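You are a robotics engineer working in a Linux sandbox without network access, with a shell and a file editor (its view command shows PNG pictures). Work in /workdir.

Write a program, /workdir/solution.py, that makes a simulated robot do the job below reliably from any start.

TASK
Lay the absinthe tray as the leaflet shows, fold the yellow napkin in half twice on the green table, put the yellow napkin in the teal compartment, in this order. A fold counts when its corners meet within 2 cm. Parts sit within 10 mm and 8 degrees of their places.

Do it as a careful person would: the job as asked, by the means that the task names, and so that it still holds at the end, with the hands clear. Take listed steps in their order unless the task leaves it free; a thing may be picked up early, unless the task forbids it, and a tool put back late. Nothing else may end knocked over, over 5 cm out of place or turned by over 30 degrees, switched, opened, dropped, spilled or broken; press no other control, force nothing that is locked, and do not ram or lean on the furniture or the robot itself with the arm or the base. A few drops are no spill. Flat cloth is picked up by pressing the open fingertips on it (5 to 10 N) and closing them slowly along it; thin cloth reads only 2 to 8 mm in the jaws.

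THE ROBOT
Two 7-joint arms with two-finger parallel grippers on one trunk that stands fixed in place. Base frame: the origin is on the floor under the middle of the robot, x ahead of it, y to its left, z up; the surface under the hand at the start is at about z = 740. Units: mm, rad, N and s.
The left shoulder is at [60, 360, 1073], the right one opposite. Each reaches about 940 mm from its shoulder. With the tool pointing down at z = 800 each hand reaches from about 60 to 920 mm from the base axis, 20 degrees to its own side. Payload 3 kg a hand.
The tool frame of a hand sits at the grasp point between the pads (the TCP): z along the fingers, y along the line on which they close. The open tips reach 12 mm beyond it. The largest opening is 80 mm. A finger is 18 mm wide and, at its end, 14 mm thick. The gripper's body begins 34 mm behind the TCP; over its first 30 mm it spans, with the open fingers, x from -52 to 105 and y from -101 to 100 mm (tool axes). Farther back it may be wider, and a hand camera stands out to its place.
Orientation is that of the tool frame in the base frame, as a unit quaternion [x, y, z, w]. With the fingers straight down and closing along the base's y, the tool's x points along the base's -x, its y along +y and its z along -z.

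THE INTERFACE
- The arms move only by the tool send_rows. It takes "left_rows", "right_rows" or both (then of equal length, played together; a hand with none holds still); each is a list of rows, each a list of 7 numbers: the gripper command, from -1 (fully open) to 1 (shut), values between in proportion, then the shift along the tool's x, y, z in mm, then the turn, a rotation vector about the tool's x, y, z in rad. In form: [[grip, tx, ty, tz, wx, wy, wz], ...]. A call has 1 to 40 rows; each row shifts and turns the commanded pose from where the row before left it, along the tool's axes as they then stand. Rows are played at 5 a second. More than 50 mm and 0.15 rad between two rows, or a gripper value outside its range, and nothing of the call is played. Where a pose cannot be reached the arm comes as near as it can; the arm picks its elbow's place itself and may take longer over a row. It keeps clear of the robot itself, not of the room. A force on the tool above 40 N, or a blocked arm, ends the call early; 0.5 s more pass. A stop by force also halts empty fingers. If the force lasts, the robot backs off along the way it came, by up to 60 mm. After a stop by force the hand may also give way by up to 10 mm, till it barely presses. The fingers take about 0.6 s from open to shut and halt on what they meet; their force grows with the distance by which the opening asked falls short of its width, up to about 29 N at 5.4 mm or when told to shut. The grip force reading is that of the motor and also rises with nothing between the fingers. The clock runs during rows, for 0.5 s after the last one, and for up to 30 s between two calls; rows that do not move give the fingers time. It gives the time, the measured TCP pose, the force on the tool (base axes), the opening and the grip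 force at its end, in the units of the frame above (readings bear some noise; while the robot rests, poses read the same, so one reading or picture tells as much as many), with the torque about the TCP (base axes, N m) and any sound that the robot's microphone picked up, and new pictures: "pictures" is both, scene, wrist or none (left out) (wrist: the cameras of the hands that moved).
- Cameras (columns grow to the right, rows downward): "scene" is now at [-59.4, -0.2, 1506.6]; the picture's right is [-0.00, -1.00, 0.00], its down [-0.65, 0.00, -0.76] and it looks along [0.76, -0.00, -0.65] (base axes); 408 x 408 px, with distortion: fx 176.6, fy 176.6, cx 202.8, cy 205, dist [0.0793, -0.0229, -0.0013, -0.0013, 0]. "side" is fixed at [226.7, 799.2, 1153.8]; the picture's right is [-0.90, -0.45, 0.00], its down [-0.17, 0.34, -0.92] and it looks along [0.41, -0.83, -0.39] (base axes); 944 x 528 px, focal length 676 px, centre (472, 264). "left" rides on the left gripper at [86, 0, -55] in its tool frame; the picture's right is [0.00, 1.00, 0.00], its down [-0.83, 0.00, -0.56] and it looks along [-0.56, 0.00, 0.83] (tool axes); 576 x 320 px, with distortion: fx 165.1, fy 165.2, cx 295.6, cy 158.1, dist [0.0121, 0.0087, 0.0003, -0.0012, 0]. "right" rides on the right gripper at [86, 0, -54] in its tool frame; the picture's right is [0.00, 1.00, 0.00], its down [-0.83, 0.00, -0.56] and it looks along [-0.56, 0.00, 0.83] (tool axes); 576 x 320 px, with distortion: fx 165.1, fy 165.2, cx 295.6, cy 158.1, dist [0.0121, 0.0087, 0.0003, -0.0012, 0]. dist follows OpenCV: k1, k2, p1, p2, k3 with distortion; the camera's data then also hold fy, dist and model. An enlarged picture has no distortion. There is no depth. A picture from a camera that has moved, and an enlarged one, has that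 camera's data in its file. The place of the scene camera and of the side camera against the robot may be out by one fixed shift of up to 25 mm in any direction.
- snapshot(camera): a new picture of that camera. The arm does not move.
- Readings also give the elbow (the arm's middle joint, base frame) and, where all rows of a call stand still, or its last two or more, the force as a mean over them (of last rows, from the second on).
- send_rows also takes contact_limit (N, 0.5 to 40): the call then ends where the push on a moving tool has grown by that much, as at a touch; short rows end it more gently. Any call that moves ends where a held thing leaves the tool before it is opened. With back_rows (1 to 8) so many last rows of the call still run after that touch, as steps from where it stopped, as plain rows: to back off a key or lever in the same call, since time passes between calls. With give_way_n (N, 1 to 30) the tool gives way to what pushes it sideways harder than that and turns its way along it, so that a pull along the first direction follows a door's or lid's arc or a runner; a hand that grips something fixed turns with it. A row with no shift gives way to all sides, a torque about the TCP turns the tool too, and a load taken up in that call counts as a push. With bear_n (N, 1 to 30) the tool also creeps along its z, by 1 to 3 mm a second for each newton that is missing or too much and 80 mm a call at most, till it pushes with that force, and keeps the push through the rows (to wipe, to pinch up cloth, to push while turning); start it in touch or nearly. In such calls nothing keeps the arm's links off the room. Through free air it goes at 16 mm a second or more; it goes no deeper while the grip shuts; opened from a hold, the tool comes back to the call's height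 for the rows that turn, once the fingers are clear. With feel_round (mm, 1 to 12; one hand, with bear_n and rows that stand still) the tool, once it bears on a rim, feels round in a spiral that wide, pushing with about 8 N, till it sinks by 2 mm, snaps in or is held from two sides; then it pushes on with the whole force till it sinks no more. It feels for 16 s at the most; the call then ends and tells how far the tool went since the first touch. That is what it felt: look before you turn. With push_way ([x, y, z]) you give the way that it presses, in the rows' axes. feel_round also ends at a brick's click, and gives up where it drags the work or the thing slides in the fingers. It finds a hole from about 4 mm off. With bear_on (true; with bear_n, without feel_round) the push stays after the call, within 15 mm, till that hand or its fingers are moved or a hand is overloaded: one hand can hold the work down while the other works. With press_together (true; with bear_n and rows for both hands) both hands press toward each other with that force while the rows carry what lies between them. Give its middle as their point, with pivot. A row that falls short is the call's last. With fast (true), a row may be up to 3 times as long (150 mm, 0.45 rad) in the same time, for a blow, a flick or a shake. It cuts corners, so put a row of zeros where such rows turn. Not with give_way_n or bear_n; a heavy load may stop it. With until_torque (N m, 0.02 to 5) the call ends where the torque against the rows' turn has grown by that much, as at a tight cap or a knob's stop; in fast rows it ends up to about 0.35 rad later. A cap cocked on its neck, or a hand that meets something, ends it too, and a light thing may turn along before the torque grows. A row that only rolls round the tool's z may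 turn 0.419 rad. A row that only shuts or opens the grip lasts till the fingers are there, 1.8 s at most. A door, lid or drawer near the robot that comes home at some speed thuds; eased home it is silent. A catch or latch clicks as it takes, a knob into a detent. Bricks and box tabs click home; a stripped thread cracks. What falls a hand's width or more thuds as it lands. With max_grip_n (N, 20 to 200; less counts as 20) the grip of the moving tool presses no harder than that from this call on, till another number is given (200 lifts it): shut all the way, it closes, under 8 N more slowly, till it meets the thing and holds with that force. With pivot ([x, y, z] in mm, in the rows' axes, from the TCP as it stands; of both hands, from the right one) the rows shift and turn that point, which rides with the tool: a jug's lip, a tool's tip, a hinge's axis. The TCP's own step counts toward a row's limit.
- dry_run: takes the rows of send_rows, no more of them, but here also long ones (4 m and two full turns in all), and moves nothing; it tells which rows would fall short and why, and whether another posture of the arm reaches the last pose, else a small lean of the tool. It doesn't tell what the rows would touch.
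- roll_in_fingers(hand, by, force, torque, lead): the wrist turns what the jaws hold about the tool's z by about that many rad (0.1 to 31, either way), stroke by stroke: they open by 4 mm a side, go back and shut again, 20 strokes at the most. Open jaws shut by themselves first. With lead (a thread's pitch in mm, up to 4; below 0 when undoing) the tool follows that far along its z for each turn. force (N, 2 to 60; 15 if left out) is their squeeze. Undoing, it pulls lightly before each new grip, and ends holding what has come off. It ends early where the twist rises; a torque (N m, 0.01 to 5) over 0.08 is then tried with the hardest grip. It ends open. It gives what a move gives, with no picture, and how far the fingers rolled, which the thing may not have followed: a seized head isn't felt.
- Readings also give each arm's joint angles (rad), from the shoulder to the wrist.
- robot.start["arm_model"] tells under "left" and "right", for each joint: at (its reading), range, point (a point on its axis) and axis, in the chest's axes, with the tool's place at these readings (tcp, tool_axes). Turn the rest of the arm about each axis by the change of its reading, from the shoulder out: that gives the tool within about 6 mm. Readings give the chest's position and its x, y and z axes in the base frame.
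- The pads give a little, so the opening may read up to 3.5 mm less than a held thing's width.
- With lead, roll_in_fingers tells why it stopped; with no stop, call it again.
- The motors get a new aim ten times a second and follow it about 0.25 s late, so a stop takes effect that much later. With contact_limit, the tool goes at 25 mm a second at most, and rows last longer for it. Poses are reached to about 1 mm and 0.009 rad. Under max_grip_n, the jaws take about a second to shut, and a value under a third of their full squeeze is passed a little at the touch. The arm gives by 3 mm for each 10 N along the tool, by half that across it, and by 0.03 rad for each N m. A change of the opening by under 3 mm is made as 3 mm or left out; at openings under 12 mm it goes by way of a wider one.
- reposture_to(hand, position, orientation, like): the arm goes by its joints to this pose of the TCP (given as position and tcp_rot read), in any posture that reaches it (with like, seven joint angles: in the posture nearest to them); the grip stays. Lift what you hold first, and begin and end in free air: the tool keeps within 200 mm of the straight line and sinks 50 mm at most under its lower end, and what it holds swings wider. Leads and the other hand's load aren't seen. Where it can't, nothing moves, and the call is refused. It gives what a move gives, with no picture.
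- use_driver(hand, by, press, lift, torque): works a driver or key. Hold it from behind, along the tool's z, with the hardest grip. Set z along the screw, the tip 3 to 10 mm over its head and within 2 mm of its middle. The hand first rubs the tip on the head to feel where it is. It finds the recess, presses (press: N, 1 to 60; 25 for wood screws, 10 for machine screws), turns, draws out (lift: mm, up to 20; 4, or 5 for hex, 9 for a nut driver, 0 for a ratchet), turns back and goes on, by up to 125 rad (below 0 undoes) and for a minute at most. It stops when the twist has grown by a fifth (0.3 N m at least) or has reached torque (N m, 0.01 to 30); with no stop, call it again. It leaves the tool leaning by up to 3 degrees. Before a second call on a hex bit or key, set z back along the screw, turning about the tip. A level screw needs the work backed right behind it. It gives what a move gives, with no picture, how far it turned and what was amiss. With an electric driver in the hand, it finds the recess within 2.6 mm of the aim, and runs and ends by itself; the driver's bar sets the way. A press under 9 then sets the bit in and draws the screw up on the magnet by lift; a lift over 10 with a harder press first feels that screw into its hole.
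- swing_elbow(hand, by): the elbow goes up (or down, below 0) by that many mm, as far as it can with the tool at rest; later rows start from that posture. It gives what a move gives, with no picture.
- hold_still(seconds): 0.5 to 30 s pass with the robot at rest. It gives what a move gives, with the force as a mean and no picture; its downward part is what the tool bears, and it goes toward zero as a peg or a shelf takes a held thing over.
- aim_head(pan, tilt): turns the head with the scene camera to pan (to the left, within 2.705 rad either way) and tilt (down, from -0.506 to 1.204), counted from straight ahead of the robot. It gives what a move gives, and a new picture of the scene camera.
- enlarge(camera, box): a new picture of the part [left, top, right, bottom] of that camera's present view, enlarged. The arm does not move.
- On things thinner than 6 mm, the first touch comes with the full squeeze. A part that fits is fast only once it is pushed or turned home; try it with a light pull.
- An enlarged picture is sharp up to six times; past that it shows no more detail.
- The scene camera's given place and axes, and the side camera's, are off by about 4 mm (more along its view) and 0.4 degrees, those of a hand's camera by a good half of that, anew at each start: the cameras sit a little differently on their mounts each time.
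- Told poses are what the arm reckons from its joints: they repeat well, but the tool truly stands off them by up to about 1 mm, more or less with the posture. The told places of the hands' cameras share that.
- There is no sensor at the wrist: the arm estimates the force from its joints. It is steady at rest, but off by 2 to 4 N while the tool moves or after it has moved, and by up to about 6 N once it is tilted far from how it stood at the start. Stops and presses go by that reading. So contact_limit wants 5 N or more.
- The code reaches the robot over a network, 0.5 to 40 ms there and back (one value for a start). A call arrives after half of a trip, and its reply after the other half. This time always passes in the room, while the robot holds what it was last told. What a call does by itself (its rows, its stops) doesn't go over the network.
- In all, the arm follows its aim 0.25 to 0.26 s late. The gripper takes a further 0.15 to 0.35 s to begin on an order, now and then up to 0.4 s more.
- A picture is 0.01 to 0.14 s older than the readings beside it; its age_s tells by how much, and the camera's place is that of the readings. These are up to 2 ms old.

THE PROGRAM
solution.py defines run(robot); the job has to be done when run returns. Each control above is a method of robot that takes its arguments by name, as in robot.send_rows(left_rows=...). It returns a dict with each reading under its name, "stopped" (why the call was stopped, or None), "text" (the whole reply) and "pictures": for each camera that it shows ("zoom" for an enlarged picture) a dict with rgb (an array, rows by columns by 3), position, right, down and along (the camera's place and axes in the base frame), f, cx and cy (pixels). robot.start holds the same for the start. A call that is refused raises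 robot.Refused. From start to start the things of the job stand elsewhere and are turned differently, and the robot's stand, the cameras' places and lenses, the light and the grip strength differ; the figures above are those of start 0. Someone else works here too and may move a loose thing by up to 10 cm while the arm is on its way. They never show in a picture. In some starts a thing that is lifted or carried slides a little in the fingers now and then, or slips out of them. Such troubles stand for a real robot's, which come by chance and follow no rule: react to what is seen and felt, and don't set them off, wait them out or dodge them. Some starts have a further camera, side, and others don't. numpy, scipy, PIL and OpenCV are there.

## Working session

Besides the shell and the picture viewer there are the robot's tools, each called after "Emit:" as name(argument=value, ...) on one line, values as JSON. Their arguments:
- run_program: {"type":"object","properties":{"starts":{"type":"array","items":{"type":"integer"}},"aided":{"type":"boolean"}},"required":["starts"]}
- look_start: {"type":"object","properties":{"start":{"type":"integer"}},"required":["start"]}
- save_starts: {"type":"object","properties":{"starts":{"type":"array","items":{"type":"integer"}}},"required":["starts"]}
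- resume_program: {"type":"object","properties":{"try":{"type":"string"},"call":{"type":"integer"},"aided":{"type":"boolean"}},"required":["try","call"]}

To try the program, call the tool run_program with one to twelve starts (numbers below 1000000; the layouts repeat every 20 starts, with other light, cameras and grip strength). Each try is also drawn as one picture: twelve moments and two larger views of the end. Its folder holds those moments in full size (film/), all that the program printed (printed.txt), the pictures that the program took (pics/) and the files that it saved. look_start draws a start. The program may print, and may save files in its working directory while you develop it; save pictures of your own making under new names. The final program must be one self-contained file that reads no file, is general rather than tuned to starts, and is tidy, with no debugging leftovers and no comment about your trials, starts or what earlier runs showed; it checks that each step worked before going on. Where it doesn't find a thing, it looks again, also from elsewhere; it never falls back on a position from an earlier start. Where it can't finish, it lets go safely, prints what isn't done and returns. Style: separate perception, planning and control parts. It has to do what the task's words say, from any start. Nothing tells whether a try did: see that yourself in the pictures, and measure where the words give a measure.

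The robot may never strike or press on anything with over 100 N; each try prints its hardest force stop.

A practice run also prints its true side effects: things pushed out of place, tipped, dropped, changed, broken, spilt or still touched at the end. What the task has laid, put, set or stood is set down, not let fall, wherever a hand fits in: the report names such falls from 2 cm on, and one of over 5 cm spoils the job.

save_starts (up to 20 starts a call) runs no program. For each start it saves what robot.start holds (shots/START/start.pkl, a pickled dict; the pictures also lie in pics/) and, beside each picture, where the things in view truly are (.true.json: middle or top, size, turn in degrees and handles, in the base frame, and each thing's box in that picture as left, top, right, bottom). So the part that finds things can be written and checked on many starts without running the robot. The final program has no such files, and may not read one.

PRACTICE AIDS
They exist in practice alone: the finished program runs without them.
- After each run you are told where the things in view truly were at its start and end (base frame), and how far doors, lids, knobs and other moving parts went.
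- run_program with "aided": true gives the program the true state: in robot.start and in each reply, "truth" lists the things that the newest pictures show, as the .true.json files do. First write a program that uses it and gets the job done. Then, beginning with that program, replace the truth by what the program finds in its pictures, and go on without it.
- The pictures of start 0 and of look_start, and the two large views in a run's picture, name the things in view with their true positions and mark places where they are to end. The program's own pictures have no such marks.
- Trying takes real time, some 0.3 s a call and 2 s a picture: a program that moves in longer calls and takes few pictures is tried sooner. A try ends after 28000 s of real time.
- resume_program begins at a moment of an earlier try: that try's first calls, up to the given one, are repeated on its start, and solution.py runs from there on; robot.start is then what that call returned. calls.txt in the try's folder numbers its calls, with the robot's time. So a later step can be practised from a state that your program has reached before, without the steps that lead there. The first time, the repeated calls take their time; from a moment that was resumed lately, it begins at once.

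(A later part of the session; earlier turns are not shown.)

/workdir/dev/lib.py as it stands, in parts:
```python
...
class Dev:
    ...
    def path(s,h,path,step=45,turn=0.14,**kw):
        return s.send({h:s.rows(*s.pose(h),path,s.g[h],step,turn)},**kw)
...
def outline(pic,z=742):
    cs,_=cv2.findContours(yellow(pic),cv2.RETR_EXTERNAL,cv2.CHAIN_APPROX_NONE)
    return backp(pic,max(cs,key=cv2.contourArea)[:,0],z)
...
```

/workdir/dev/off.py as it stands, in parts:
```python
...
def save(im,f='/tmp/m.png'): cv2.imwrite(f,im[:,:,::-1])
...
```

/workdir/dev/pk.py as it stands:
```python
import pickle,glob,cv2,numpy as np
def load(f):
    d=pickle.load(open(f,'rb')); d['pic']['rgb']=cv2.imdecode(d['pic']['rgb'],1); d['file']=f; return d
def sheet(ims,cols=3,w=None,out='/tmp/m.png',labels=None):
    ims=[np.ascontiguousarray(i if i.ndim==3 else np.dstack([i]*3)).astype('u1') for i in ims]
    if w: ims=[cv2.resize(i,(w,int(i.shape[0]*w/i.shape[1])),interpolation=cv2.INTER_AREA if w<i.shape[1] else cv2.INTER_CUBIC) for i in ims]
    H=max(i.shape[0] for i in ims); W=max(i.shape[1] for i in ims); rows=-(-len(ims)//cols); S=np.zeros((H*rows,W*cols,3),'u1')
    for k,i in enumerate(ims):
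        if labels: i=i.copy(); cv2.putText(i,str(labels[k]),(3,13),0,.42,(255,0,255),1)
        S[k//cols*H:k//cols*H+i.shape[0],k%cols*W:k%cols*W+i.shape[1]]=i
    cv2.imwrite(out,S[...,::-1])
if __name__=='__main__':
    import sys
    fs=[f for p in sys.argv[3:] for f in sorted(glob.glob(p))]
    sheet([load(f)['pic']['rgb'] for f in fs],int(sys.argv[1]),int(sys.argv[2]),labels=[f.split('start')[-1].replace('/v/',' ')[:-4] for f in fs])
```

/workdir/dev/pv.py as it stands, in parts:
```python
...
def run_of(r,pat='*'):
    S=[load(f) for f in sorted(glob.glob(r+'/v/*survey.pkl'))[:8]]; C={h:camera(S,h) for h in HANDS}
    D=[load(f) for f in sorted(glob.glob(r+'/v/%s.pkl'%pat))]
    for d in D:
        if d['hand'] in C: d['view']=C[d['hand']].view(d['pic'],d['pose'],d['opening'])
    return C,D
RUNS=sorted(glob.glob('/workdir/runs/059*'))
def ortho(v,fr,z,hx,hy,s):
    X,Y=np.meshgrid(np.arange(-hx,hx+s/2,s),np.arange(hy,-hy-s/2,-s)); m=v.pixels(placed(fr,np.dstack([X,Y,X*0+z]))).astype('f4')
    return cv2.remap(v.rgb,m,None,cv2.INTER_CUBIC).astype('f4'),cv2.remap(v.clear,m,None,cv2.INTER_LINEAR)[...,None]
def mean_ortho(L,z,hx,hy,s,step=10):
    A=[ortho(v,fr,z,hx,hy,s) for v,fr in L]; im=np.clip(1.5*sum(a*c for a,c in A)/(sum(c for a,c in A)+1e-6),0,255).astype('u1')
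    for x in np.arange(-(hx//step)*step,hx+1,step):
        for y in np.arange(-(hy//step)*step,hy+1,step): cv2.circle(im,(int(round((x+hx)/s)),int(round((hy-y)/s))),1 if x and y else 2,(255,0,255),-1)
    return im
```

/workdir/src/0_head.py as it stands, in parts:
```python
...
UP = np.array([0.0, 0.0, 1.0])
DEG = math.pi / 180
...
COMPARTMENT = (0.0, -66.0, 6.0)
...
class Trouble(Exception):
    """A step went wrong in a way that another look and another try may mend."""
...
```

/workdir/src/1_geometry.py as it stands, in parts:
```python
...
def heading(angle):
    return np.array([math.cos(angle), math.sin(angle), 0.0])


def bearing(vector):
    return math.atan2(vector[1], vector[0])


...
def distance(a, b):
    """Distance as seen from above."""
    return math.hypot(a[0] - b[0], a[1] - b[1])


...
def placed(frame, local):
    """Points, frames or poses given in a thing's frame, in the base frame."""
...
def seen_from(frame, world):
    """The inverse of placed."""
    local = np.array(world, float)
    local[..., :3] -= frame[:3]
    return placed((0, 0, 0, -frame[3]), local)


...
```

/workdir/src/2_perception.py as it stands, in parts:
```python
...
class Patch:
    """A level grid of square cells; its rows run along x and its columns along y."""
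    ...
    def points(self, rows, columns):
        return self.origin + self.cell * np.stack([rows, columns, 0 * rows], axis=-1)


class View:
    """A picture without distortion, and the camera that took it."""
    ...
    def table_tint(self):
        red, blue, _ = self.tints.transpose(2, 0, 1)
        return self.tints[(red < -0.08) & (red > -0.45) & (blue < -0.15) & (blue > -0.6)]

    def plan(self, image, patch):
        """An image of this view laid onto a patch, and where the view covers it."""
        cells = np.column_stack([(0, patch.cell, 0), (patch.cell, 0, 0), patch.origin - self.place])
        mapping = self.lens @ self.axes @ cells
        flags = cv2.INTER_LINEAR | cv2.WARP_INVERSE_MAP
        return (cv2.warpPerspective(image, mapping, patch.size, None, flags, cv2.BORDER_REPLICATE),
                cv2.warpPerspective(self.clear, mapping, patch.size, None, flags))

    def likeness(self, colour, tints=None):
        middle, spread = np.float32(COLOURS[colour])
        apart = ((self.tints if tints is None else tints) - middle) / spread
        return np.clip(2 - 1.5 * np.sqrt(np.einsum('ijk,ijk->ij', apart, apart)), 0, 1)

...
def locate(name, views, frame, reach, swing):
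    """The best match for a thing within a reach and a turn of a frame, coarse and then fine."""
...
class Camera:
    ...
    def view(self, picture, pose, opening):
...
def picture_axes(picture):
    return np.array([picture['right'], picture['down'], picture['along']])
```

View /tmp/m.png

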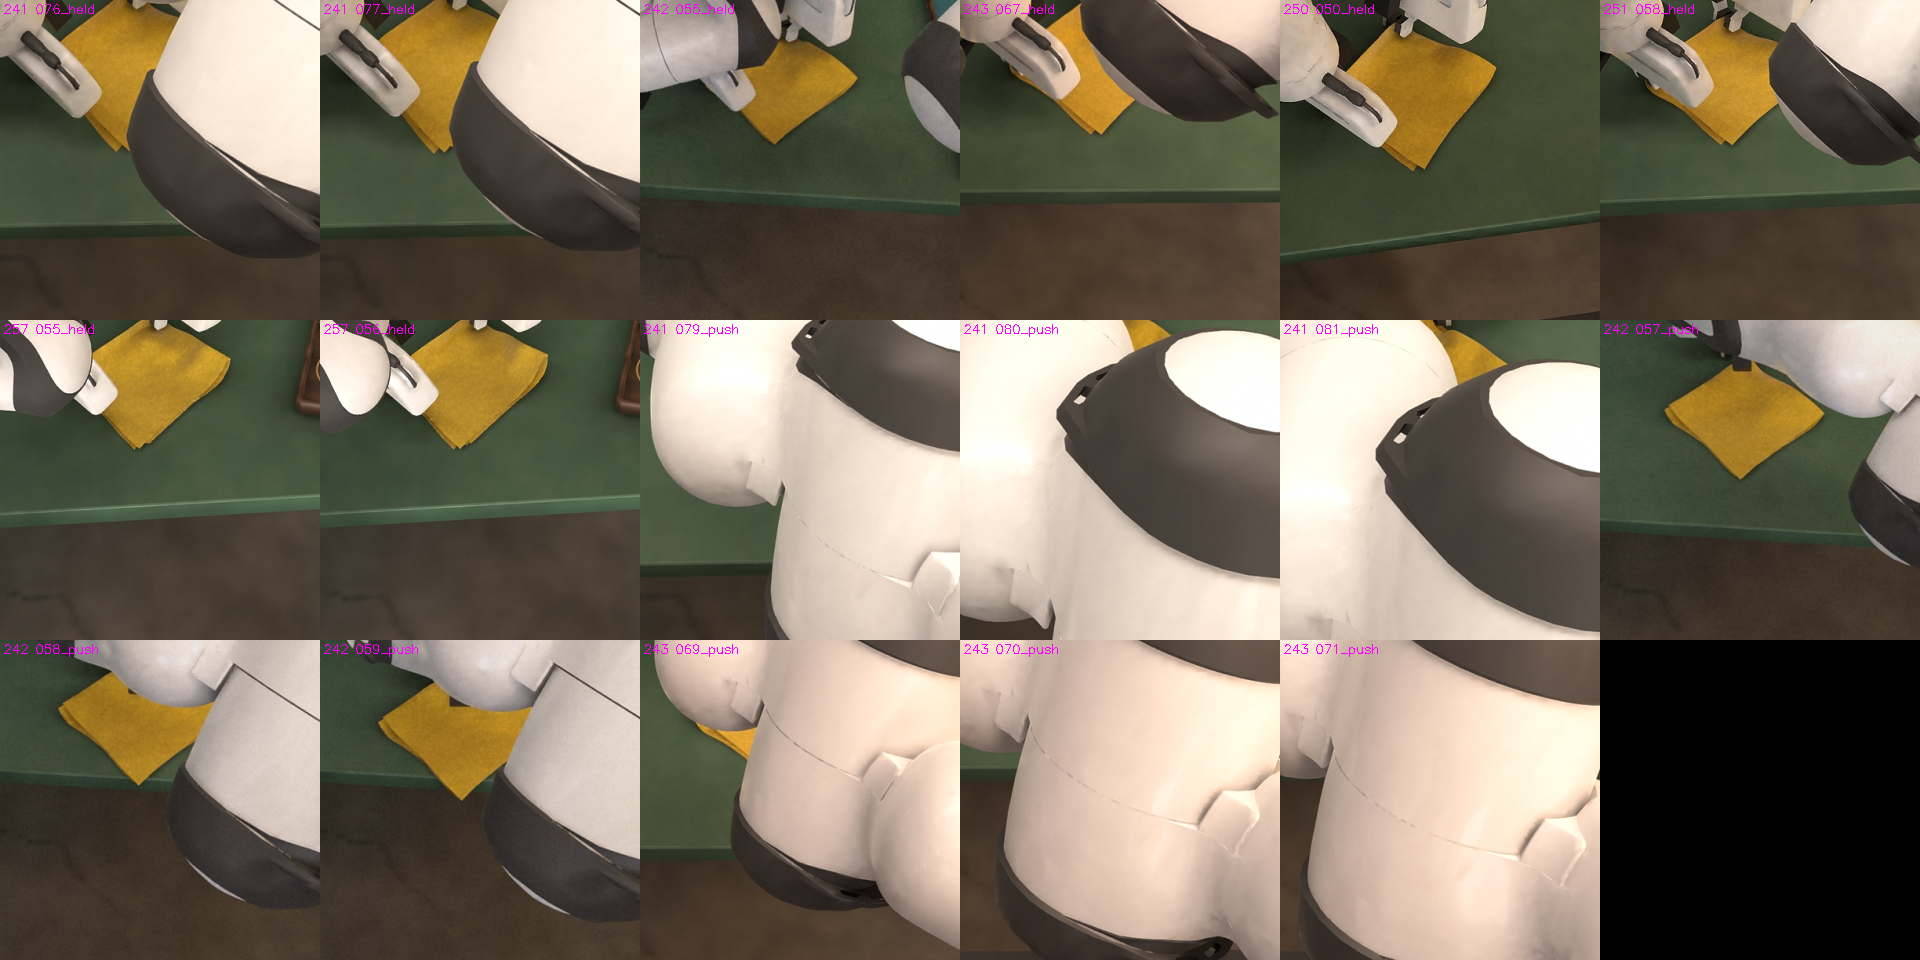

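```bash
cd /workdir && python3 dev/pk.py 8 240 'runs/064*/v/*lay_30_slow.pkl' 'runs/064*/v/*push.pkl'
```

```text
(no output)
```

View /tmp/m.png

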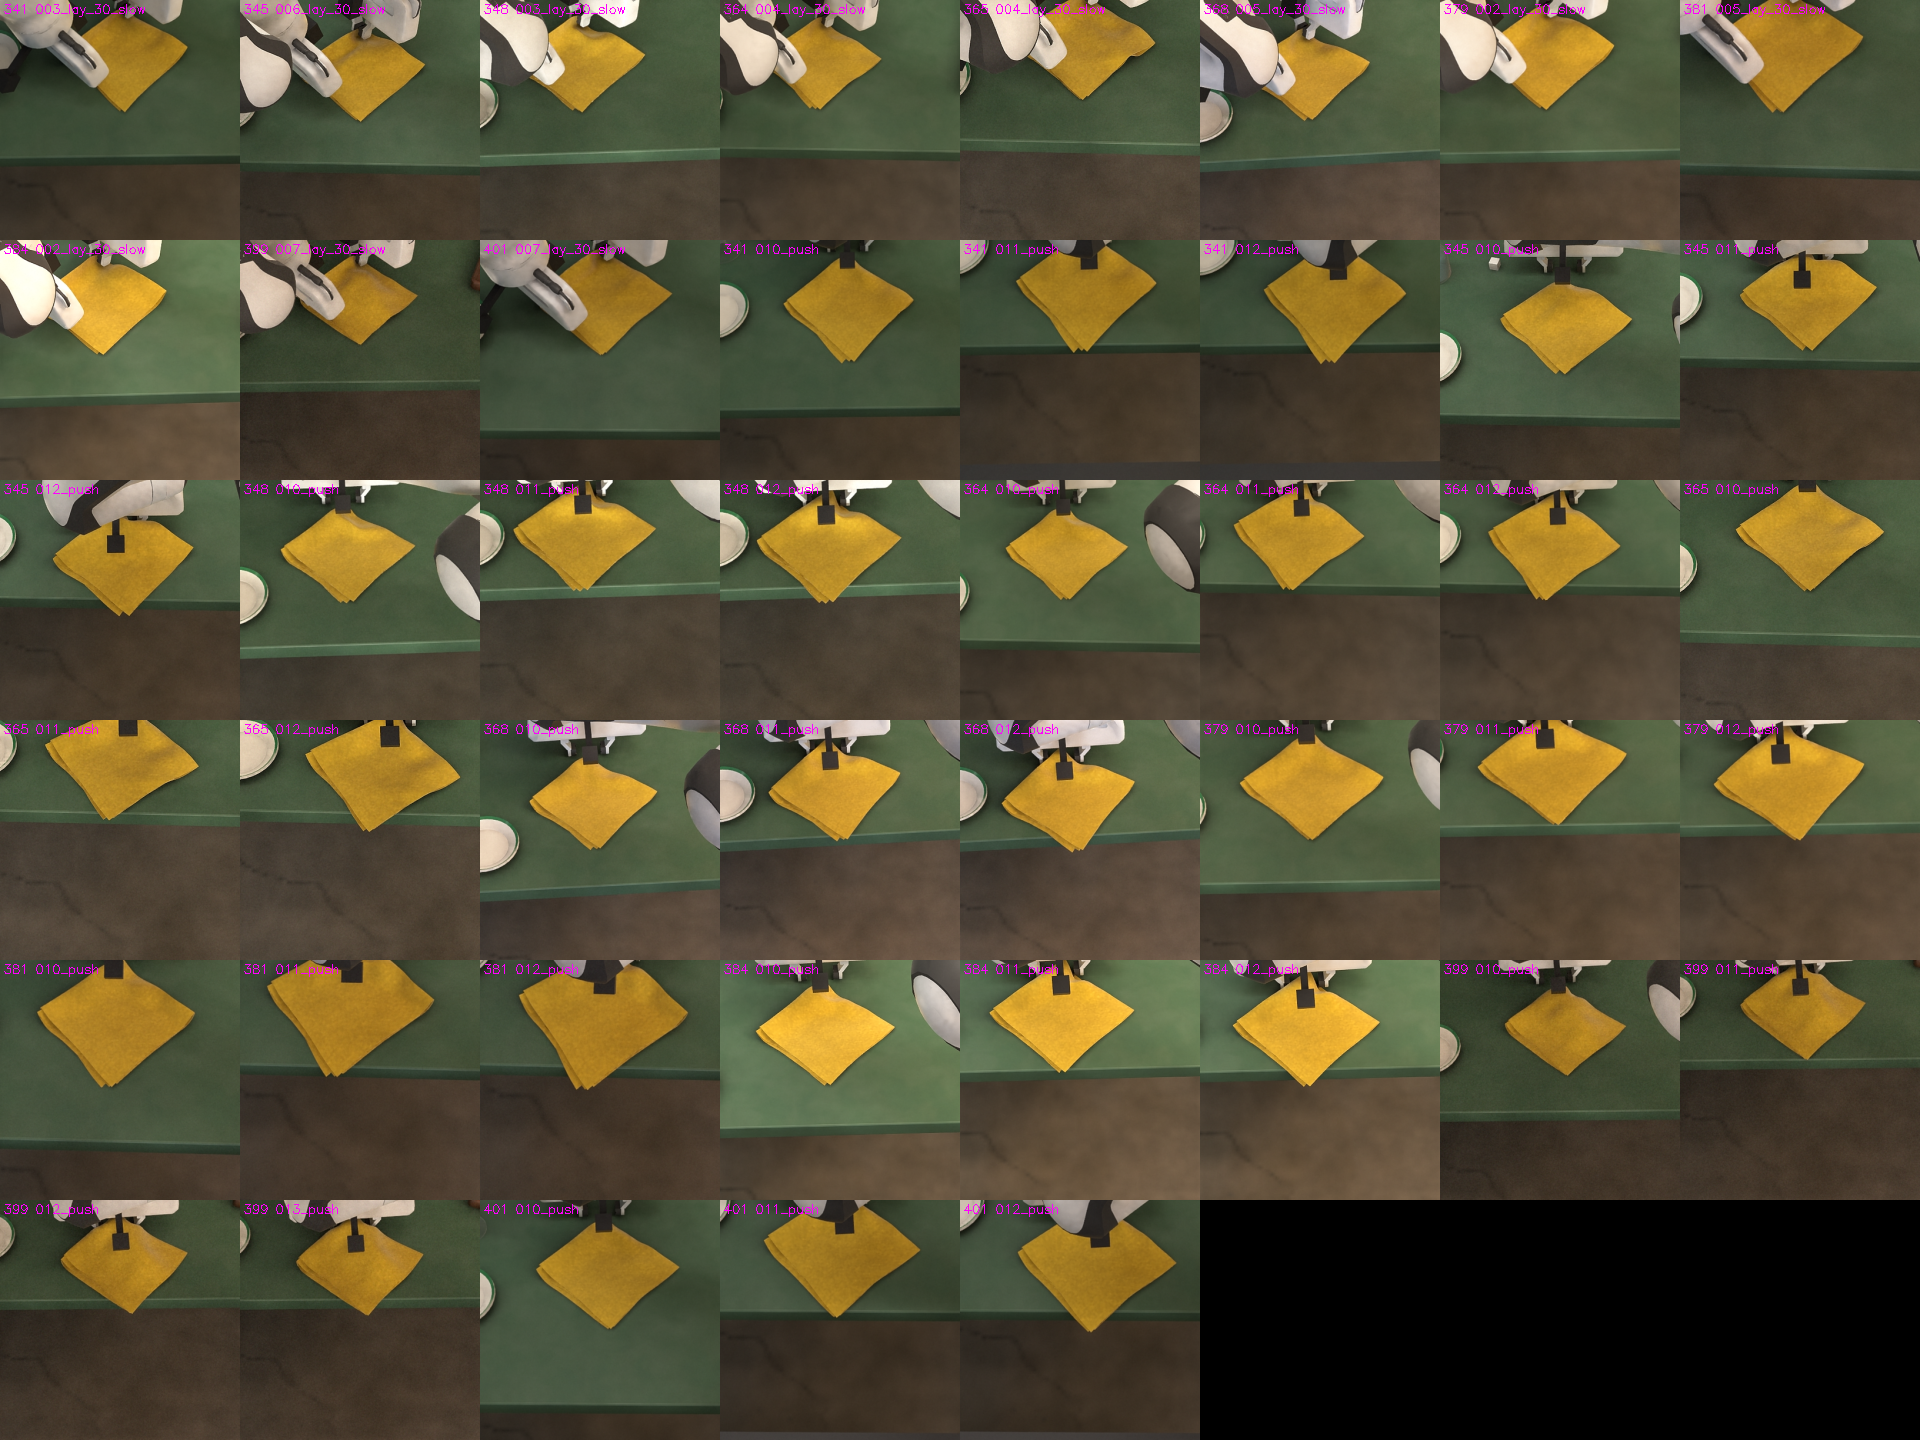

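```bash
cd /workdir && python3 - <<'E'
import pickle,numpy as np
for k in range(20):
    s=pickle.load(open(f'shots/{k}/start.pkl','rb')); print(k,s['head pan, tilt'],np.round(s['pictures']['scene']['position']),s['pictures']['scene']['f'],s['pictures']['left']['f'],s['pictures']['left']['cx'],s['pictures']['left']['cy'],np.round(s['left_position']),np.round(s['right_position']))
E
cat >> src/2_perception.py <<'E'


def napkin_outline(views, centre, reach, cell=0.5):
    """The points round the largest yellow area near a centre and at its height."""
    patch = Patch(centre, reach, cell)
    plans = [view.plan(view.likeness('yellow'), patch) for view in views]
    vote = sum((yellow - 0.5) * clear for yellow, clear in plans)
    mask = (cv2.GaussianBlur(vote, (0, 0), 1) > 0.01).astype('u1')
    contours = cv2.findContours(mask, cv2.RETR_EXTERNAL, cv2.CHAIN_APPROX_NONE)[0]
    if not any(cv2.contourArea(contour) * cell ** 2 > 1500 for contour in contours):
        raise Trouble('the napkin is not in sight')
    columns, rows = max(contours, key=cv2.contourArea)[:, 0].T
    return patch.points(rows, columns)


def farthest(outline, way):
    """The middle of an outline's last few millimetres in a direction, drawn out to their end."""
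    along = outline @ heading(way)
    middle = outline[along > along.max() - 2].mean(axis=0)
    return middle + heading(way) * (along.max() - middle @ heading(way))


def corners_of(outline, way=0.0):
    """Near left, near right, far right and far left, looking along a way."""
    return np.array([farthest(outline, way + turn * DEG) for turn in (135, -135, -45, 45)])


def area(outline):
    return cv2.contourArea(outline[:, :2].astype('f4'))
E
cat > dev/t_cl.py <<'E'
import sys; sys.path[:0]=['/workdir/dev']
from pv import *
R={}
def add(k,*v): R.setdefault(k,[]).append(np.hstack(v))
for r in RUNS:
    C,D=run_of(r,'*')
    D=[d for d in D if 'view' in d]
    T=D[5]['truth']['napkin']; O=napkin_outline([d['view'] for d in D[:6]],np.array([560,0,741.]),(400,450),2); add('survey',(corners_of(O)-T)[:,:2].ravel(),area(O)**.5)
    for d in D:
        T=d['truth']['napkin']; v=[d['view']]; P=np.array([*T.mean(0)[:2],741])
        if d['tag']=='flat': O=napkin_outline(v,P,260); add('flat',(corners_of(O)-T)[:,:2].ravel(),area(O)**.5,np.linalg.norm(T-np.roll(T,1,0),axis=1),T[:,2].max())
        if d['tag']=='side':
            O=napkin_outline(v,P,260); k=[0,3] if d['hand']=='left' else [1,2]; add('side'+d['hand'],(corners_of(O)-T)[k,:2].ravel())
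        if d['tag']=='strip' and abs(T[:,2].max()-742)<5:
            c=T[0]+T[3]-T[1]-T[2]; F=np.array([*T.mean(0)[:2],741,bearing(c)-math.pi/2]); O=napkin_outline(v,placed(F,(75,0,1)),230); K=seen_from(F,corners_of(O,-45*DEG))
            add('strip',K[:,:2].ravel(),seen_from(F,T)[[0,3,1,2],:2].ravel(),area(O)/303**2)
        if d['tag']=='folded':
            X=T.mean(0); c=np.array([t for t in d['raw'] if t['name'].endswith('napkin')][0]['centre']); O=napkin_outline(v,np.array([*c[:2],745]),170); F=np.array([*X,bearing(c-X)])
            add('folded',seen_from(F,corners_of(O,F[3]+math.pi/4))[:,:2].ravel(),F[3]/DEG,X[2],area(O)/303**2,(locate('table',v,d['truth']['table']+[3,0,0,0],(15,0),0).frame-d['truth']['table'])[0])
        if d['tag']=='over':
            O=napkin_outline(v,np.array([*T.mean(0)[:2],741]),100); m=locate('table',v,np.array([d['truth']['table'][0]+3,T[0,1],740,0]),(15,0),0)
            add('over',(farthest(O,math.pi)-[T[:,0].min(),T[:,1].mean(),0])[:2],T[:,2],d['truth']['table'][0]-T[:,0].min(),m.frame[0]-d['truth']['table'][0],m.fit)
        if d['tag']=='end':
            F=placed(d['truth']['tray'],(*COMPARTMENT,0)); O=seen_from(F,napkin_outline(v,F[:3]+UP*4,200)); add('end',O.min(0)[:2],O.max(0)[:2],area(O)/303**2)
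for k,v in R.items(): print(k); print(np.array(v).round(1) if k in('survey','flat') or k[:4]=='side' else np.array(v).round(2))
E
python3 dev/t_cl.py
```

```text
0 [-0.002, 0.707] [ -59.   -0. 1507.] 176.6 165.1 295.6 158.1 [ 609.  144. 1073.] [ 567. -252. 1026.]
1 [0.031, 0.874] [ -70.    3. 1490.] 186.1 165.1 295.6 158.1 [ 500.  161. 1057.] [ 556. -363. 1031.]
2 [0.045, 0.988] [ -79.    4. 1480.] 181.5 165.1 295.6 158.1 [ 515.  239. 1011.] [ 485. -200. 1069.]
3 [0.002, 0.843] [ -68.    0. 1493.] 160.0 165.1 295.6 158.1 [575. 246. 986.] [ 611. -250.  990.]
4 [0.024, 0.89] [ -72.    2. 1488.] 170.8 165.1 295.6 158.1 [ 614.  215. 1057.] [ 613. -320. 1062.]
5 [0.009, 0.815] [-6.600e+01  1.000e+00  1.496e+03] 197.0 165.1 295.6 158.1 [398. 610. 996.] [ 553. -325. 1023.]
6 [-0.016, 0.675] [ -58.   -2. 1510.] 173.9 165.1 295.6 158.1 [ 340.  672. 1033.] [ 649. -153.  982.]
7 [0.126, 0.819] [ -67.   12. 1495.] 193.0 165.1 295.6 158.1 [ 581.  259. 1049.] [ 620. -205. 1033.]
8 [-0.068, 0.745] [ -62.   -7. 1502.] 195.3 165.1 295.6 158.1 [ 527.  174. 1068.] [ 477. -253.  998.]
9 [-0.056, 1.007] [ -81.   -5. 1478.] 179.6 165.1 295.6 158.1 [ 499.  164. 1028.] [ 622. -305.  995.]
10 [-0.136, 0.852] [ -70.  -13. 1492.] 183.8 165.1 295.6 158.1 [5.45e+02 1.00e+00 1.07e+03] [ 464. -432. 1060.]
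11 [-0.065, 0.981] [ -79.   -5. 1480.] 165.0 165.1 295.6 158.1 [416. 582. 982.] [ 551. -419. 1040.]
12 [-0.049, 0.862] [ -70.   -5. 1491.] 159.9 165.1 295.6 158.1 [ 481.   67. 1040.] [ 579. -350. 1050.]
13 [0.019, 0.902] [ -72.    2. 1487.] 183.9 165.1 295.6 158.1 [ 495.  162. 1056.] [ 437. -294.  982.]
14 [0.059, 0.658] [ -57.    6. 1512.] 162.1 165.1 295.6 158.1 [ 531.   27. 1000.] [ 473. -404. 1009.]
15 [-0.033, 0.667] [ -57.   -4. 1511.] 180.8 165.1 295.6 158.1 [ 617.  112. 1000.] [ 485. -236.  996.]
16 [-0.012, 0.901] [-7.200e+01 -1.000e+00  1.487e+03] 157.9 165.1 295.6 158.1 [506. 165. 983.] [ 558. -233.  978.]
17 [-0.065, 0.817] [ -66.   -6. 1495.] 182.2 165.1 295.6 158.1 [ 535.  286. 1050.] [ 556. -133.  996.]
18 [-0.002, 0.745] [ -62.   -0. 1503.] 187.9 165.1 295.6 158.1 [ 575.  204. 1001.] [ 470. -323.  989.]
19 [-0.014, 0.965] [-7.700e+01 -1.000e+00  1.482e+03] 197.8 165.1 295.6 158.1 [676. 173. 998.] [ 546. -383.  982.]
survey
[[  4.   -1.    3.2   4.8  -3.    6.   -2.   -2.  296.2]
 [  4.   -1.    3.    3.   -3.    4.    0.   -4.  297.2]
 [  2.   -3.    3.    1.   -3.    2.   -3.   -7.  296.3]
 [  4.   -4.    3.    2.   -5.    2.   -1.   -6.  295.6]
 [  3.   -3.    0.2   3.8  -8.2   2.7  -4.   -7.  294. ]
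 [  4.   -1.    3.    3.   -1.2   3.8  -0.2  -3.8 297.3]
 [  4.   -1.    2.2   3.8  -5.    3.   -3.   -3.  296.2]
 [  4.2  -1.7   5.    3.    0.    2.   -1.   -4.  296.8]
 [  3.8  -3.3   3.8   2.2  -4.    2.   -2.   -6.  295.7]
 [  5.    0.    2.    4.   -4.    5.   -2.   -2.  295.8]
 [  3.   -2.    2.    2.   -4.    2.    0.8  -4.7 296.7]
 [  4.   -3.    2.    2.   -5.    2.   -3.   -5.  295.5]]
flat
[[  0.9  -2.1   1.8   1.2  -2.5   3.   -2.   -2.5 297.8 303.1 302.3 304.1 303.3 741. ]
 [  3.3  -1.7   4.2   1.7   0.5   2.5   1.   -1.5 298.7 303.1 302.3 304.1 303.3 741. ]
 [ -0.3  -1.8  -0.5  -0.   -3.5   1.5  -2.5  -3.5 299.1 303.1 302.3 304.1 303.3 741. ]
 [ 38.5  -4.2  12.8  -0.   -1.    0.2  -0.6  -4.2 290.1 303.4 302.7 304.4 302.8 741. ]
 [  2.   -0.5   3.2   3.2  -1.5   4.5  -0.3  -0.7 298.2 303.1 302.3 304.1 303.3 741. ]
 [  2.5  -0.8   2.8   3.4  -1.5   3.8  -1.   -1.2 298.  304.1 303.2 303.1 303.2 741. ]
 [  0.7  -0.5   2.5   3.2  -1.2   5.   -1.8   0.  298.5 304.  303.1 303.  303.1 741. ]
 [ 71.2  -4.5  50.    3.7  -2.    0.8   0.5  -3.2 271.5 303.1 302.3 304.1 302.3 741. ]
 [  3.3  -1.2   3.    2.5  -0.8   1.7   0.7  -2.2 296.  300.  302.2 302.1 298.3 741. ]
 [  3.5  -2.2   2.5   1.8  -0.5   0.7  -0.5  -3.7 297.6 302.  303.2 303.  303.2 741. ]
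 [  1.5  -0.5   0.    2.   -3.7   1.3  -0.1  -3.3 298.8 303.1 302.3 304.1 303.3 741. ]
 [  1.   -1.   -0.4   1.4  -3.1   0.4  -2.1  -3.9 298.8 304.1 302.2 303.1 303.2 741. ]]
sideleft
[[ 1.5 -1.5 -0.8 -0.7]
 [ 1.5 -2.  -0.  -2.5]
 [ 0.4  0.4 -1.5 -0.5]
 [ 0.2 -2.  -1.8 -1.5]
 [ 1.  -1.7 -1.8 -1.9]
 [ 2.2 -2.  -0.5 -0.7]
 [ 0.9 -0.3 -0.6 -1.7]
 [ 1.9 -1.4 -1.1 -2.7]
 [ 1.8 -0.2 -1.  -2. ]]
sideright
[[ 0.3  1.2 -2.5  1. ]
 [ 2.8 -0.3  0.2  1.7]
 [ 2.   1.5 -0.5  2. ]
 [ 2.   0.2 -1.  -0.8]
 [ 1.8  1.5 -1.2  1. ]
 [ 1.8  2.   0.2  2. ]
 [ 1.8  2.  -1.4  0.8]
 [ 2.3  0.9 -0.1  1.7]
 [ 1.6  0.9 -1.2  0.3]]
strip
[[  -2.74  153.06   -0.97 -146.46  147.21 -159.13  146.24  149.18   -3.47  154.04    3.47  145.45   -3.15 -147.93    3.15 -151.56    0.48]
 [  -1.67  152.8     2.55 -148.55  148.84 -157.65  147.66  150.49   -3.83  154.93    3.83  147.04   -1.73 -148.48    1.73 -153.48    0.48]
 [  -3.56  153.18   -0.3  -149.15  146.12 -159.6   145.88  149.42   -3.8   154.45    3.8   146.5    -2.07 -148.31    2.07 -152.64    0.48]
 [  -2.05  152.38    0.58 -149.53  147.62 -161.43  147.42  147.28   -3.09  154.45    3.09  146.52   -2.07 -148.31    2.07 -152.66    0.48]
 [  -2.58  152.61    0.97 -147.64  147.07 -157.27  146.77  149.97   -3.84  153.87    3.84  147.39   -1.75 -149.54    1.75 -151.71    0.48]
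 [  -2.42  152.07    0.96 -148.35  147.06 -157.98  146.76  149.26   -3.84  153.87    3.84  147.39   -1.75 -149.54    1.75 -151.71    0.48]
 [  -2.76  152.43    0.96 -148.35  147.21 -157.83  146.41  149.62   -3.84  153.87    3.84  147.39   -1.75 -149.54    1.75 -151.71    0.48]
 [  -2.57  153.23    0.26 -147.01  148.1  -158.26  145.25  142.31   -2.76  154.39    2.76  145.82   -2.46 -149.      2.46 -151.2     0.48]
 [  -2.4   153.12   -1.53 -147.6   148.19 -160.05  148.18  148.87   -4.21  153.49    4.21  146.34   -2.82 -149.18    2.82 -150.65    0.48]
 [  -1.12  152.5    -0.97 -147.28  147.05 -160.49  146.55  140.32   -2.7   154.98    2.7   144.94   -2.79 -148.47    2.79 -151.44    0.48]
 [  -0.52  153.75   -1.3  -146.21  146.92 -159.93  147.1   141.19   -2.7   154.98    2.7   144.94   -2.79 -148.47    2.79 -151.44    0.48]
 [  -2.01  153.88   -2.2  -147.25  145.61 -160.68  147.8   148.24   -3.8   154.28    3.8   146.32   -2.43 -148.48    2.43 -152.13    0.48]]
folded
[[   0.71    3.17  103.01 -109.69  206.79   -4.42  104.72  105.02    2.27  742.      0.25   -8.36]
 [  -3.2    -2.09   99.06 -110.29  202.96   -7.2   100.12  104.77    4.02  741.75    0.24   -9.49]
 [   0.2    -4.6   101.7  -109.77  205.49   -6.59  103.28  103.56    3.13  741.75    0.24   -8.11]
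 [  -0.16   -2.77  102.97 -110.7   204.96   -4.86  101.25  105.54    2.14  741.75    0.25   -8.53]
 [   1.95   -1.69  105.68 -109.63  207.3    -7.88  105.36  103.46    3.57  741.75    0.25   -5.94]
 [   0.42   -3.03  103.04 -110.64  205.41   -7.13  103.14  103.98    1.3   741.75    0.25   -7.11]
 [  -2.23    1.1    97.73 -110.01  204.17   -7.86  102.65  103.14    2.28  741.75    0.25  -10.16]]
over
[[  0.75   3.62 740.   743.   743.   741.    31.    -9.17   0.13]
 [  1.5   -0.15 740.   742.   742.   741.    40.    -8.97   0.13]
 [  1.25   0.77 740.   743.   742.   741.    29.    -8.74   0.14]
 [  1.    -2.75 740.   743.   742.   740.    38.    -9.23   0.12]
 [  1.25  -1.   739.   743.   742.   741.    39.    -9.08   0.12]
 [  1.    -1.59 740.   743.   742.   741.    38.    -9.31   0.12]]
end
[[ -76.69  -74.06   74.34   87.56    0.23]
 [ -66.49  -79.88   82.8    85.31    0.23]
 [ -59.73  -79.08   86.03   83.75    0.23]
 [ -66.71  -75.42   80.98   79.26    0.2 ]
 [ -70.57  -71.75   79.73   80.43    0.2 ]
 [-104.23  -96.84   76.91   77.36    0.24]]
```

```bash
cd /workdir && cat > /tmp/t.py <<'E'
import sys; sys.path[:0]=['/workdir/dev']
from pv import *
ims=[]
for r in RUNS[:4]:
    C,D=run_of(r,'*')
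    for d in D:
        if d['tag'] in('over','folded'):
            T=d['truth']; print([t for t in d['raw'] if t['name'].endswith('table')], T['table'])
            ims.append(mean_ortho([(d['view'],np.array([T['table'][0],T['napkin'][0,1]-50,740,0]))],0,40,60,.25))
sheet(ims,6)
E
python3 /tmp/t.py
```

```text
[{'name': 'green table', 'top': [670.0, 0.0, 740.0], 'size': [1280.0, 700.0], 'yaw': -90.0}] [320.   0. 740.   0.]
[{'name': 'green table', 'top': [670.0, 0.0, 740.0], 'size': [1280.0, 700.0], 'yaw': -90.0}] [320.   0. 740.   0.]
[{'name': 'green table', 'top': [770.0, 50.0, 740.0], 'size': [1280.0, 700.0], 'yaw': -90.0}] [420.  50. 740.   0.]
[{'name': 'green table', 'top': [770.0, 50.0, 740.0], 'size': [1280.0, 700.0], 'yaw': -90.0}] [420.  50. 740.   0.]
[{'name': 'green table', 'top': [720.0, 0.0, 740.0], 'size': [1280.0, 700.0], 'yaw': -90.0}] [370.   0. 740.   0.]
[{'name': 'green table', 'top': [720.0, 0.0, 740.0], 'size': [1280.0, 700.0], 'yaw': -90.0}] [370.   0. 740.   0.]
```

View /tmp/m.png

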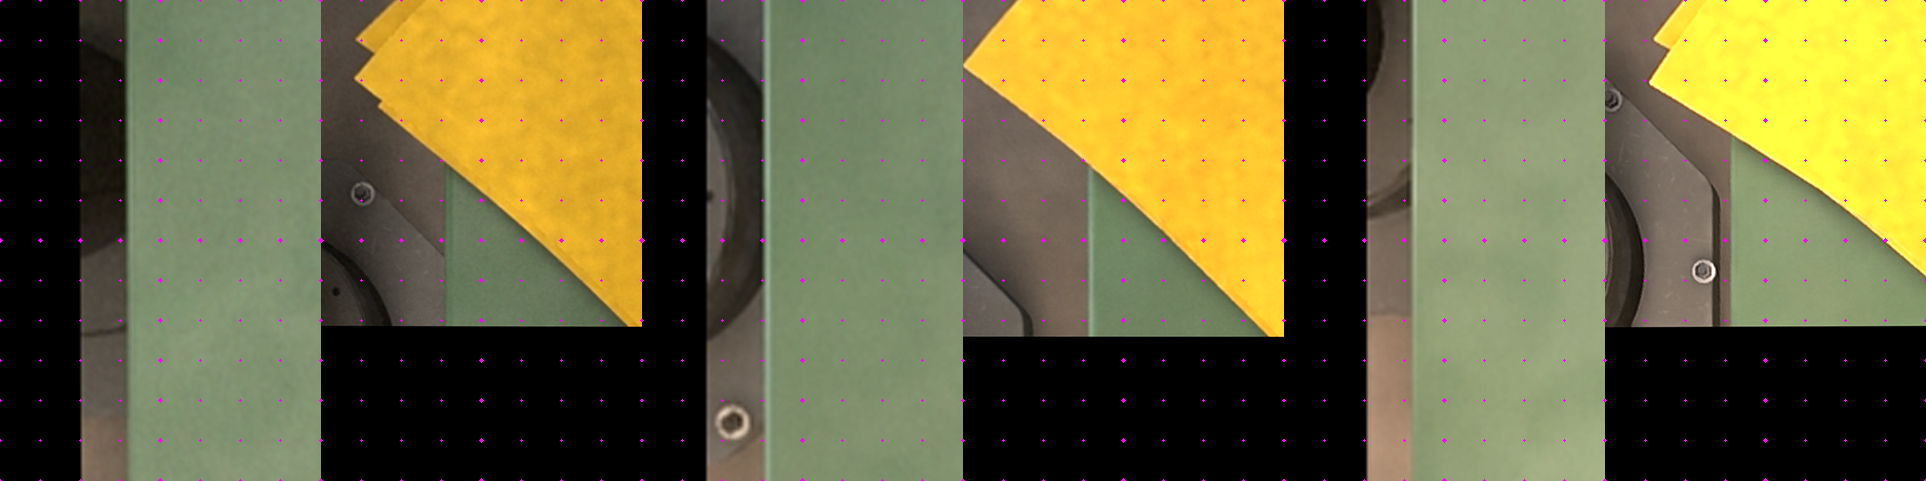

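```bash
cd /workdir && cat > dev/t_head.py <<'E'
import sys; sys.path[:0]=['/workdir/dev']
from pv import *
R=[]
def hv(d,place=None,tint=None):
    v=View(d['pic'],d['pic']['position'] if place is None else d['pic']['position']+place,picture_axes(d['pic'])); v.tints-=np.median(v.table_tint(),axis=0) if tint is None else tint; return v
ims=[];lab=[]
for r in sorted(glob.glob('/workdir/runs/06[24]*')):
    D=[load(f) for f in sorted(glob.glob(r+'/v/*.pkl'))]; d=[d for d in D if d['tag']=='strip'][0]; T=d['truth']['napkin']
    c=T[0]+T[3]-T[1]-T[2]; F=np.array([*T.mean(0)[:2],741,bearing(c)-math.pi/2]); v=hv(d); O=napkin_outline([v],placed(F,(75,0,1)),250); K=corners_of(O,F[3]); L=seen_from(F,T)
    k=(L[:,1].max()-L[:,1].min()-2.5)/distance(K[0],K[1]); shift=F[:3]+(v.place-K[:2].mean(0))*k-v.place
    print(r[-3:],'k %.3f'%k,shift,L[[0,3,1,2],:2].ravel().round(0),seen_from(F,K)[:,:2].ravel().round(0))
    if abs(k-1)>.06: continue
    for d in D:
        if d['tag'][:3]=='lay':
            T=d['truth']['napkin']; F=np.array([*T.mean(0)[:2],742,45*DEG]); O=seen_from(F,napkin_outline([hv(d,shift)],placed(F,(60,-70,0)),170))
            S=max(np.linalg.norm(a-b) for a in T for b in T); E=O[O[:,0]<O[:,0].min()+45]
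            h=lambda a,P=E:(P@heading(a*DEG)).max()
            Lf=E[E[:,1]>-45]; Rt=E[E[:,1]<-105]
            if len(Rt)==0: print('no right',S); continue
            R.append([S,h(90)+h(270),h(90,Lf)+h(180,Lf)-2**.5*h(135,Lf),h(270,Rt)+h(180,Rt)-2**.5*h(225,Rt),h(180,Lf)-h(180,Rt),*seen_from(F,T)[:,:2].ravel()])
            ims.append(ortho(hv(d,shift),F,0,40,40,.4)[0]); lab.append('%.0f w%.0f b%.1f'%tuple(R[-1][:3]))
R=np.array(R); np.save('/tmp/R.npy',R); o=np.argsort(R[:,0]); print(R[o].round(0).astype(int)[::2]); sheet([ims[i] for i in o[::3]],10,labels=[lab[i] for i in o[::3]])
E
python3 dev/t_head.py
```

```text
300 k 0.962 [ 22.55  18.11 -29.47] [  -5.  152.    5.  146.   -2. -148.    2. -151.] [  13.  146.    6. -166.  158. -162.  156.  141.]
301 k 0.999 [13.15 -4.75 -1.53] [  -4.  154.    4.  147.   -2. -149.    2. -153.] [ -14.  147.  -11. -158.  141. -157.  141.  146.]
304 k 1.007 [16.93  0.46  4.12] [  -5.  154.    5.  147.   -2. -150.    2. -152.] [ -17.  136.  -12. -165.  139. -165.  137.  135.]
305 k 1.010 [21.71  9.88  6.82] [  -4.  154.    4.  148.   -2. -149.    2. -153.] [ -15.  125.  -10. -178.  140. -176.  137.  124.]
308 k 1.022 [ 9.5  -3.79 15.45] [  -4.  155.    4.  146.   -3. -148.    3. -153.] [ -20.  135.  -16. -164.  133. -162.  133.  136.]
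319 k 1.003 [ -2.5  -31.06   1.42] [  -3.  155.    3.  145.   -3. -148.    3. -151.] [ -22.  174.  -20. -129.  133. -128.  123.  163.]
320 k 0.980 [ 13.29   2.04 -16.05] [  -3.  154.    3.  141.   -2. -146.    2. -149.] [   5.  153.   -8. -154.  141. -152.  138.  147.]
321 k 0.990 [19.04 10.73 -8.67] [  -3.  154.    3.  148.   -1. -150.    1. -152.] [  -4.  136.   -1. -171.  155. -169.  150.  135.]
324 k 1.007 [  9.14 -10.44   4.05] [  -4.  154.    4.  148.   -2. -149.    2. -153.] [ -19.  149.  -14. -153.  137. -150.  135.  148.]
325 k 1.009 [ 8.75 14.97  5.89] [  -4.  154.    4.  147.   -3. -149.    3. -152.] [  -0.  129.    2. -171.  152. -165.  154.  131.]
328 k 1.010 [12.57 -1.8   6.51] [  -5.  153.    5.  148.   -1. -149.    1. -152.] [ -16.  137.  -12. -163.  139. -162.  136.  138.]
339 k 1.025 [-18.65 -13.89  18.06] [  -5.  154.    5.  148.   -1. -149.    1. -153.] [  -7.  161.   -6. -136.  145. -134.  143.  164.]
341 k 1.018 [-10.54  13.38  12.5 ] [  -3.  154.    3.  147.   -1. -148.    1. -153.] [   8.  141.   13. -158.  163. -157.  159.  141.]
345 k 1.020 [12.95  3.47 14.18] [  -3.  154.    3.  146.   -3. -148.    3. -152.] [ -15.  128.  -14. -169.  138. -169.  129.  116.]
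348 k 1.016 [ -8.37 -17.57  11.22] [  -4.  154.    4.  148.   -1. -149.    1. -153.] [ -14.  160.  -11. -140.  138. -138.  136.  159.]
361 k 1.009 [  8.76 -18.23   6.07] [  -3.  154.    3.  146.   -3. -149.    3. -152.] [ -23.  154.  -21. -147.  131. -147.  122.  143.]
364 k 1.005 [ -7.27 -21.71   3.11] [  -4.  154.    4.  148.   -1. -149.    1. -153.] [ -15.  170.  -10. -134.  141. -129.  138.  168.]
365 k 0.993 [-12.12  13.03  -6.45] [  -3.  153.    3.  148.   -1. -149.    1. -152.] [  20.  155.   22. -150.  168. -144.  173.  157.]
368 k 1.008 [13.63 -6.24  5.23] [  -5.  154.    5.  148.   -1. -149.    1. -153.] [ -21.  142.  -14. -160.  137. -157.  134.  143.]
379 k 0.988 [  6.24 -11.3   -9.81] [  -4.  154.    4.  148.   -1. -149.    1. -153.] [  -8.  163.   -6. -145.  149. -141.  148.  163.]
381 k 1.024 [ -5.46 -12.91  16.81] [  -3.  155.    3.  146.   -2. -148.    2. -153.] [ -13.  154.  -12. -145.  137. -145.  136.  150.]
384 k 1.013 [  2.06 -18.09   8.42] [  -3.  155.    3.  147.   -2. -148.    2. -154.] [ -21.  157.  -17. -145.  132. -140.  130.  156.]
399 k 0.998 [-11.7    8.16  -2.73] [  -4.  154.    4.  149.   -1. -150.    1. -153.] [  13.  156.   17. -149.  170. -147.  170.  156.]
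401 k 1.009 [ 6.68 12.14  5.43] [  -3.  155.    3.  146.   -2. -148.    2. -152.] [  -1.  135.    2. -167.  152. -160.  145.  124.]
[[  6 157   4   7   1   2   0   0   3  -2  -2   0   0]
 [  7 153   4   5   1   4   1  -3   1  -1  -2   0   0]
 [  8 153   5   4   1   4   2  -4   0  -1  -3   2   0]
 [  8 151   2   5   0   5  -1  -2   3  -2   0   0  -2]
 [  9 156   4  13   2   4   1  -3   4  -3  -1   1  -4]
 [  9 151   3   5   0   5   2  -4   1  -2  -1   1  -2]
 [  9 158   6  10   6   4   4  -3   2  -1  -2   1  -4]
 [  9 154   5   4  -1   5  -2  -4   1  -2  -2   2   2]
 [  9 159   2  10   0   4   3  -3   2  -1  -1  -1  -4]
 [  9 159   6   8   2   3   4  -1   1  -2  -4   1   0]
 [ 10 158   4   8  -1   2   4  -2   2  -2  -4   2  -2]
 [ 10 157   2  16   6   4   1  -3   4  -3   0   1  -5]
 [ 10 159   6  10  10   5  -3  -3   3  -3  -1   1   1]
 [ 10 164   4  12   4   5   5  -3   4  -1  -4   0  -5]
 [ 10 150   8   4   3   4  -4  -5   1  -2   2   4   1]
 [ 11 152   4  10   2   2   3  -2   3  -2  -7   2   0]
 [ 11 162   4  10   8   4   3  -3   3  -2  -6   1   1]
 [ 11 161   7  11   4   4   6  -4   0  -2  -4   2  -2]
 [ 12 163   8   9   5   4   7  -4  -1  -1  -4   1  -2]
 [ 12 156   8   2   1   5   5  -4  -2  -3  -4   2   1]
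 [ 12 153  14   4   2   5   0  -5  -3  -4  -2   4   5]
 [ 12 157   7  11   6   6   4  -6   0  -2  -1   2  -2]
 [ 13 152   9   9  14   6   5  -5  -1  -4  -2   2  -2]
 [ 13 159   5  12   2   4   5  -3   4  -3  -2   2  -7]
 [ 13 161   7   8  -2   6   5  -4   1  -3  -4   0  -2]
 [ 13 163   8  13   6   5   7  -3   2  -3  -4   0  -5]
 [ 13 164   6   9  10   6   1  -3   4  -3  -9   1   4]
 [ 14 158   9   6   1   6   4  -6  -2  -3  -5   2   3]
 [ 14 156   8   5   5   7   5  -3  -1  -3  -5   0   0]
 [ 14 162   9  11   3   6   6  -2   3  -3  -5  -1  -4]
 [ 14 164   6  12   3   6   6  -3   3  -3  -5  -1  -3]
 [ 14 165  10  11   4   5   7  -4  -1  -2  -5   1   0]
 [ 15 163   4  10   8   8  -1  -4   5  -4  -8   0   3]
 [ 15 157  12   3   2   7   6  -5  -2  -4  -5   1   1]
 [ 15 156  10  14  11   7   7  -5   1  -4  -3   2  -5]
 [ 15 162   8   9   2   8   5  -5  -1  -4  -4   1  -1]
 [ 16 165   8   9   6   5   6  -2   2  -3  -7   1   0]
 [ 16 148   3   7   4   4  -2  -4   7  -3   2   3  -7]
 [ 16 159  12   5   2   7   7  -5  -2  -3  -6   2   2]
 [ 17 168  12   8   4   6   9  -4  -1  -2  -5   0  -2]
 [ 17 156   3   7   6   4  -2  -4   7  -2   3   1  -9]
 [ 17 166  13  14   5   7   8  -5  -3  -3  -4   2  -1]
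 [ 17 169   7  10   3   5   8  -3  -1  -2  -7   0   0]
 [ 17 163  13   7   3   6   8  -6  -2  -4  -6   3   0]
 [ 17 165  10   8   2   7   8  -5  -1  -2  -7   0   0]
 [ 18 162  11  11   2   8   8  -5  -2  -5  -5   1  -1]
 [ 18 159  12   6   5   8   7  -5  -4  -4  -6   1   2]
 [ 18 163  12   5   7   7  10  -5  -4  -2  -6   0   0]
 [ 18 166  12   9   4   8  10  -5  -3  -2  -5   0  -2]
 [ 19 170  11  11   8   6  11  -3  -1  -2  -6   0  -5]
 [ 19 161  13   3   6   8   8  -5  -5  -4  -6   1   3]
 [ 19 164   4  17   7  12  -2  -4   9  -6  -7  -2   1]
 [ 19 163   7  11   3   6   6  -3   4  -5  -9   1  -1]
 [ 20 165  10  13   7   7  10  -4  -2  -3  -7   1  -1]
 [ 20 170  11  10   5   7  10  -5  -1  -2  -8  -1  -1]
 [ 20 169  10   9   6   6  10  -3   0  -3  -8   0  -2]
 [ 20 161  12   4   4   7   9  -3  -2  -4  -8   0   1]
 [ 22 151   4   9   6   6  -8  -5  11  -4   6   3  -8]
 [ 22 149   4   7   7   5  -8  -6  11  -4   6   4  -9]
 [ 23 167  10  10   5   7   9  -3   2  -5 -10   1  -1]
 [ 23 162  14   6   5   9  10  -5  -4  -5  -9   1   3]
 [ 24 169  12  10   5   8   9  -4   2  -5 -11   1   0]
 [ 25 174  12  12   5   8  13  -3  -1  -4  -8  -1  -3]
 [ 25 154  10  13   8   7  10  -1   5  -4 -13  -2  -2]
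 [ 26 132  14   5   8   8  12  -3   2  -4 -10  -1  -4]
 [ 27 159  14  13  -1   8  10  -2   3  -6 -13   0   0]
 [ 28 164   7  10   5  13   8  -4   5  -6 -11  -3  -2]
 [ 29 178  16  13   6  11  15  -5  -3  -4  -9  -2  -2]
 [ 30 161   8  15   9   8   6  -3  11  -7   2   1 -19]
 [ 39 161   9  15  10   9   4  -4  15  -8   5   3 -24]
 [ 55 161   7  14  11  10  -7  -6  23 -11  13   7 -30]]
```

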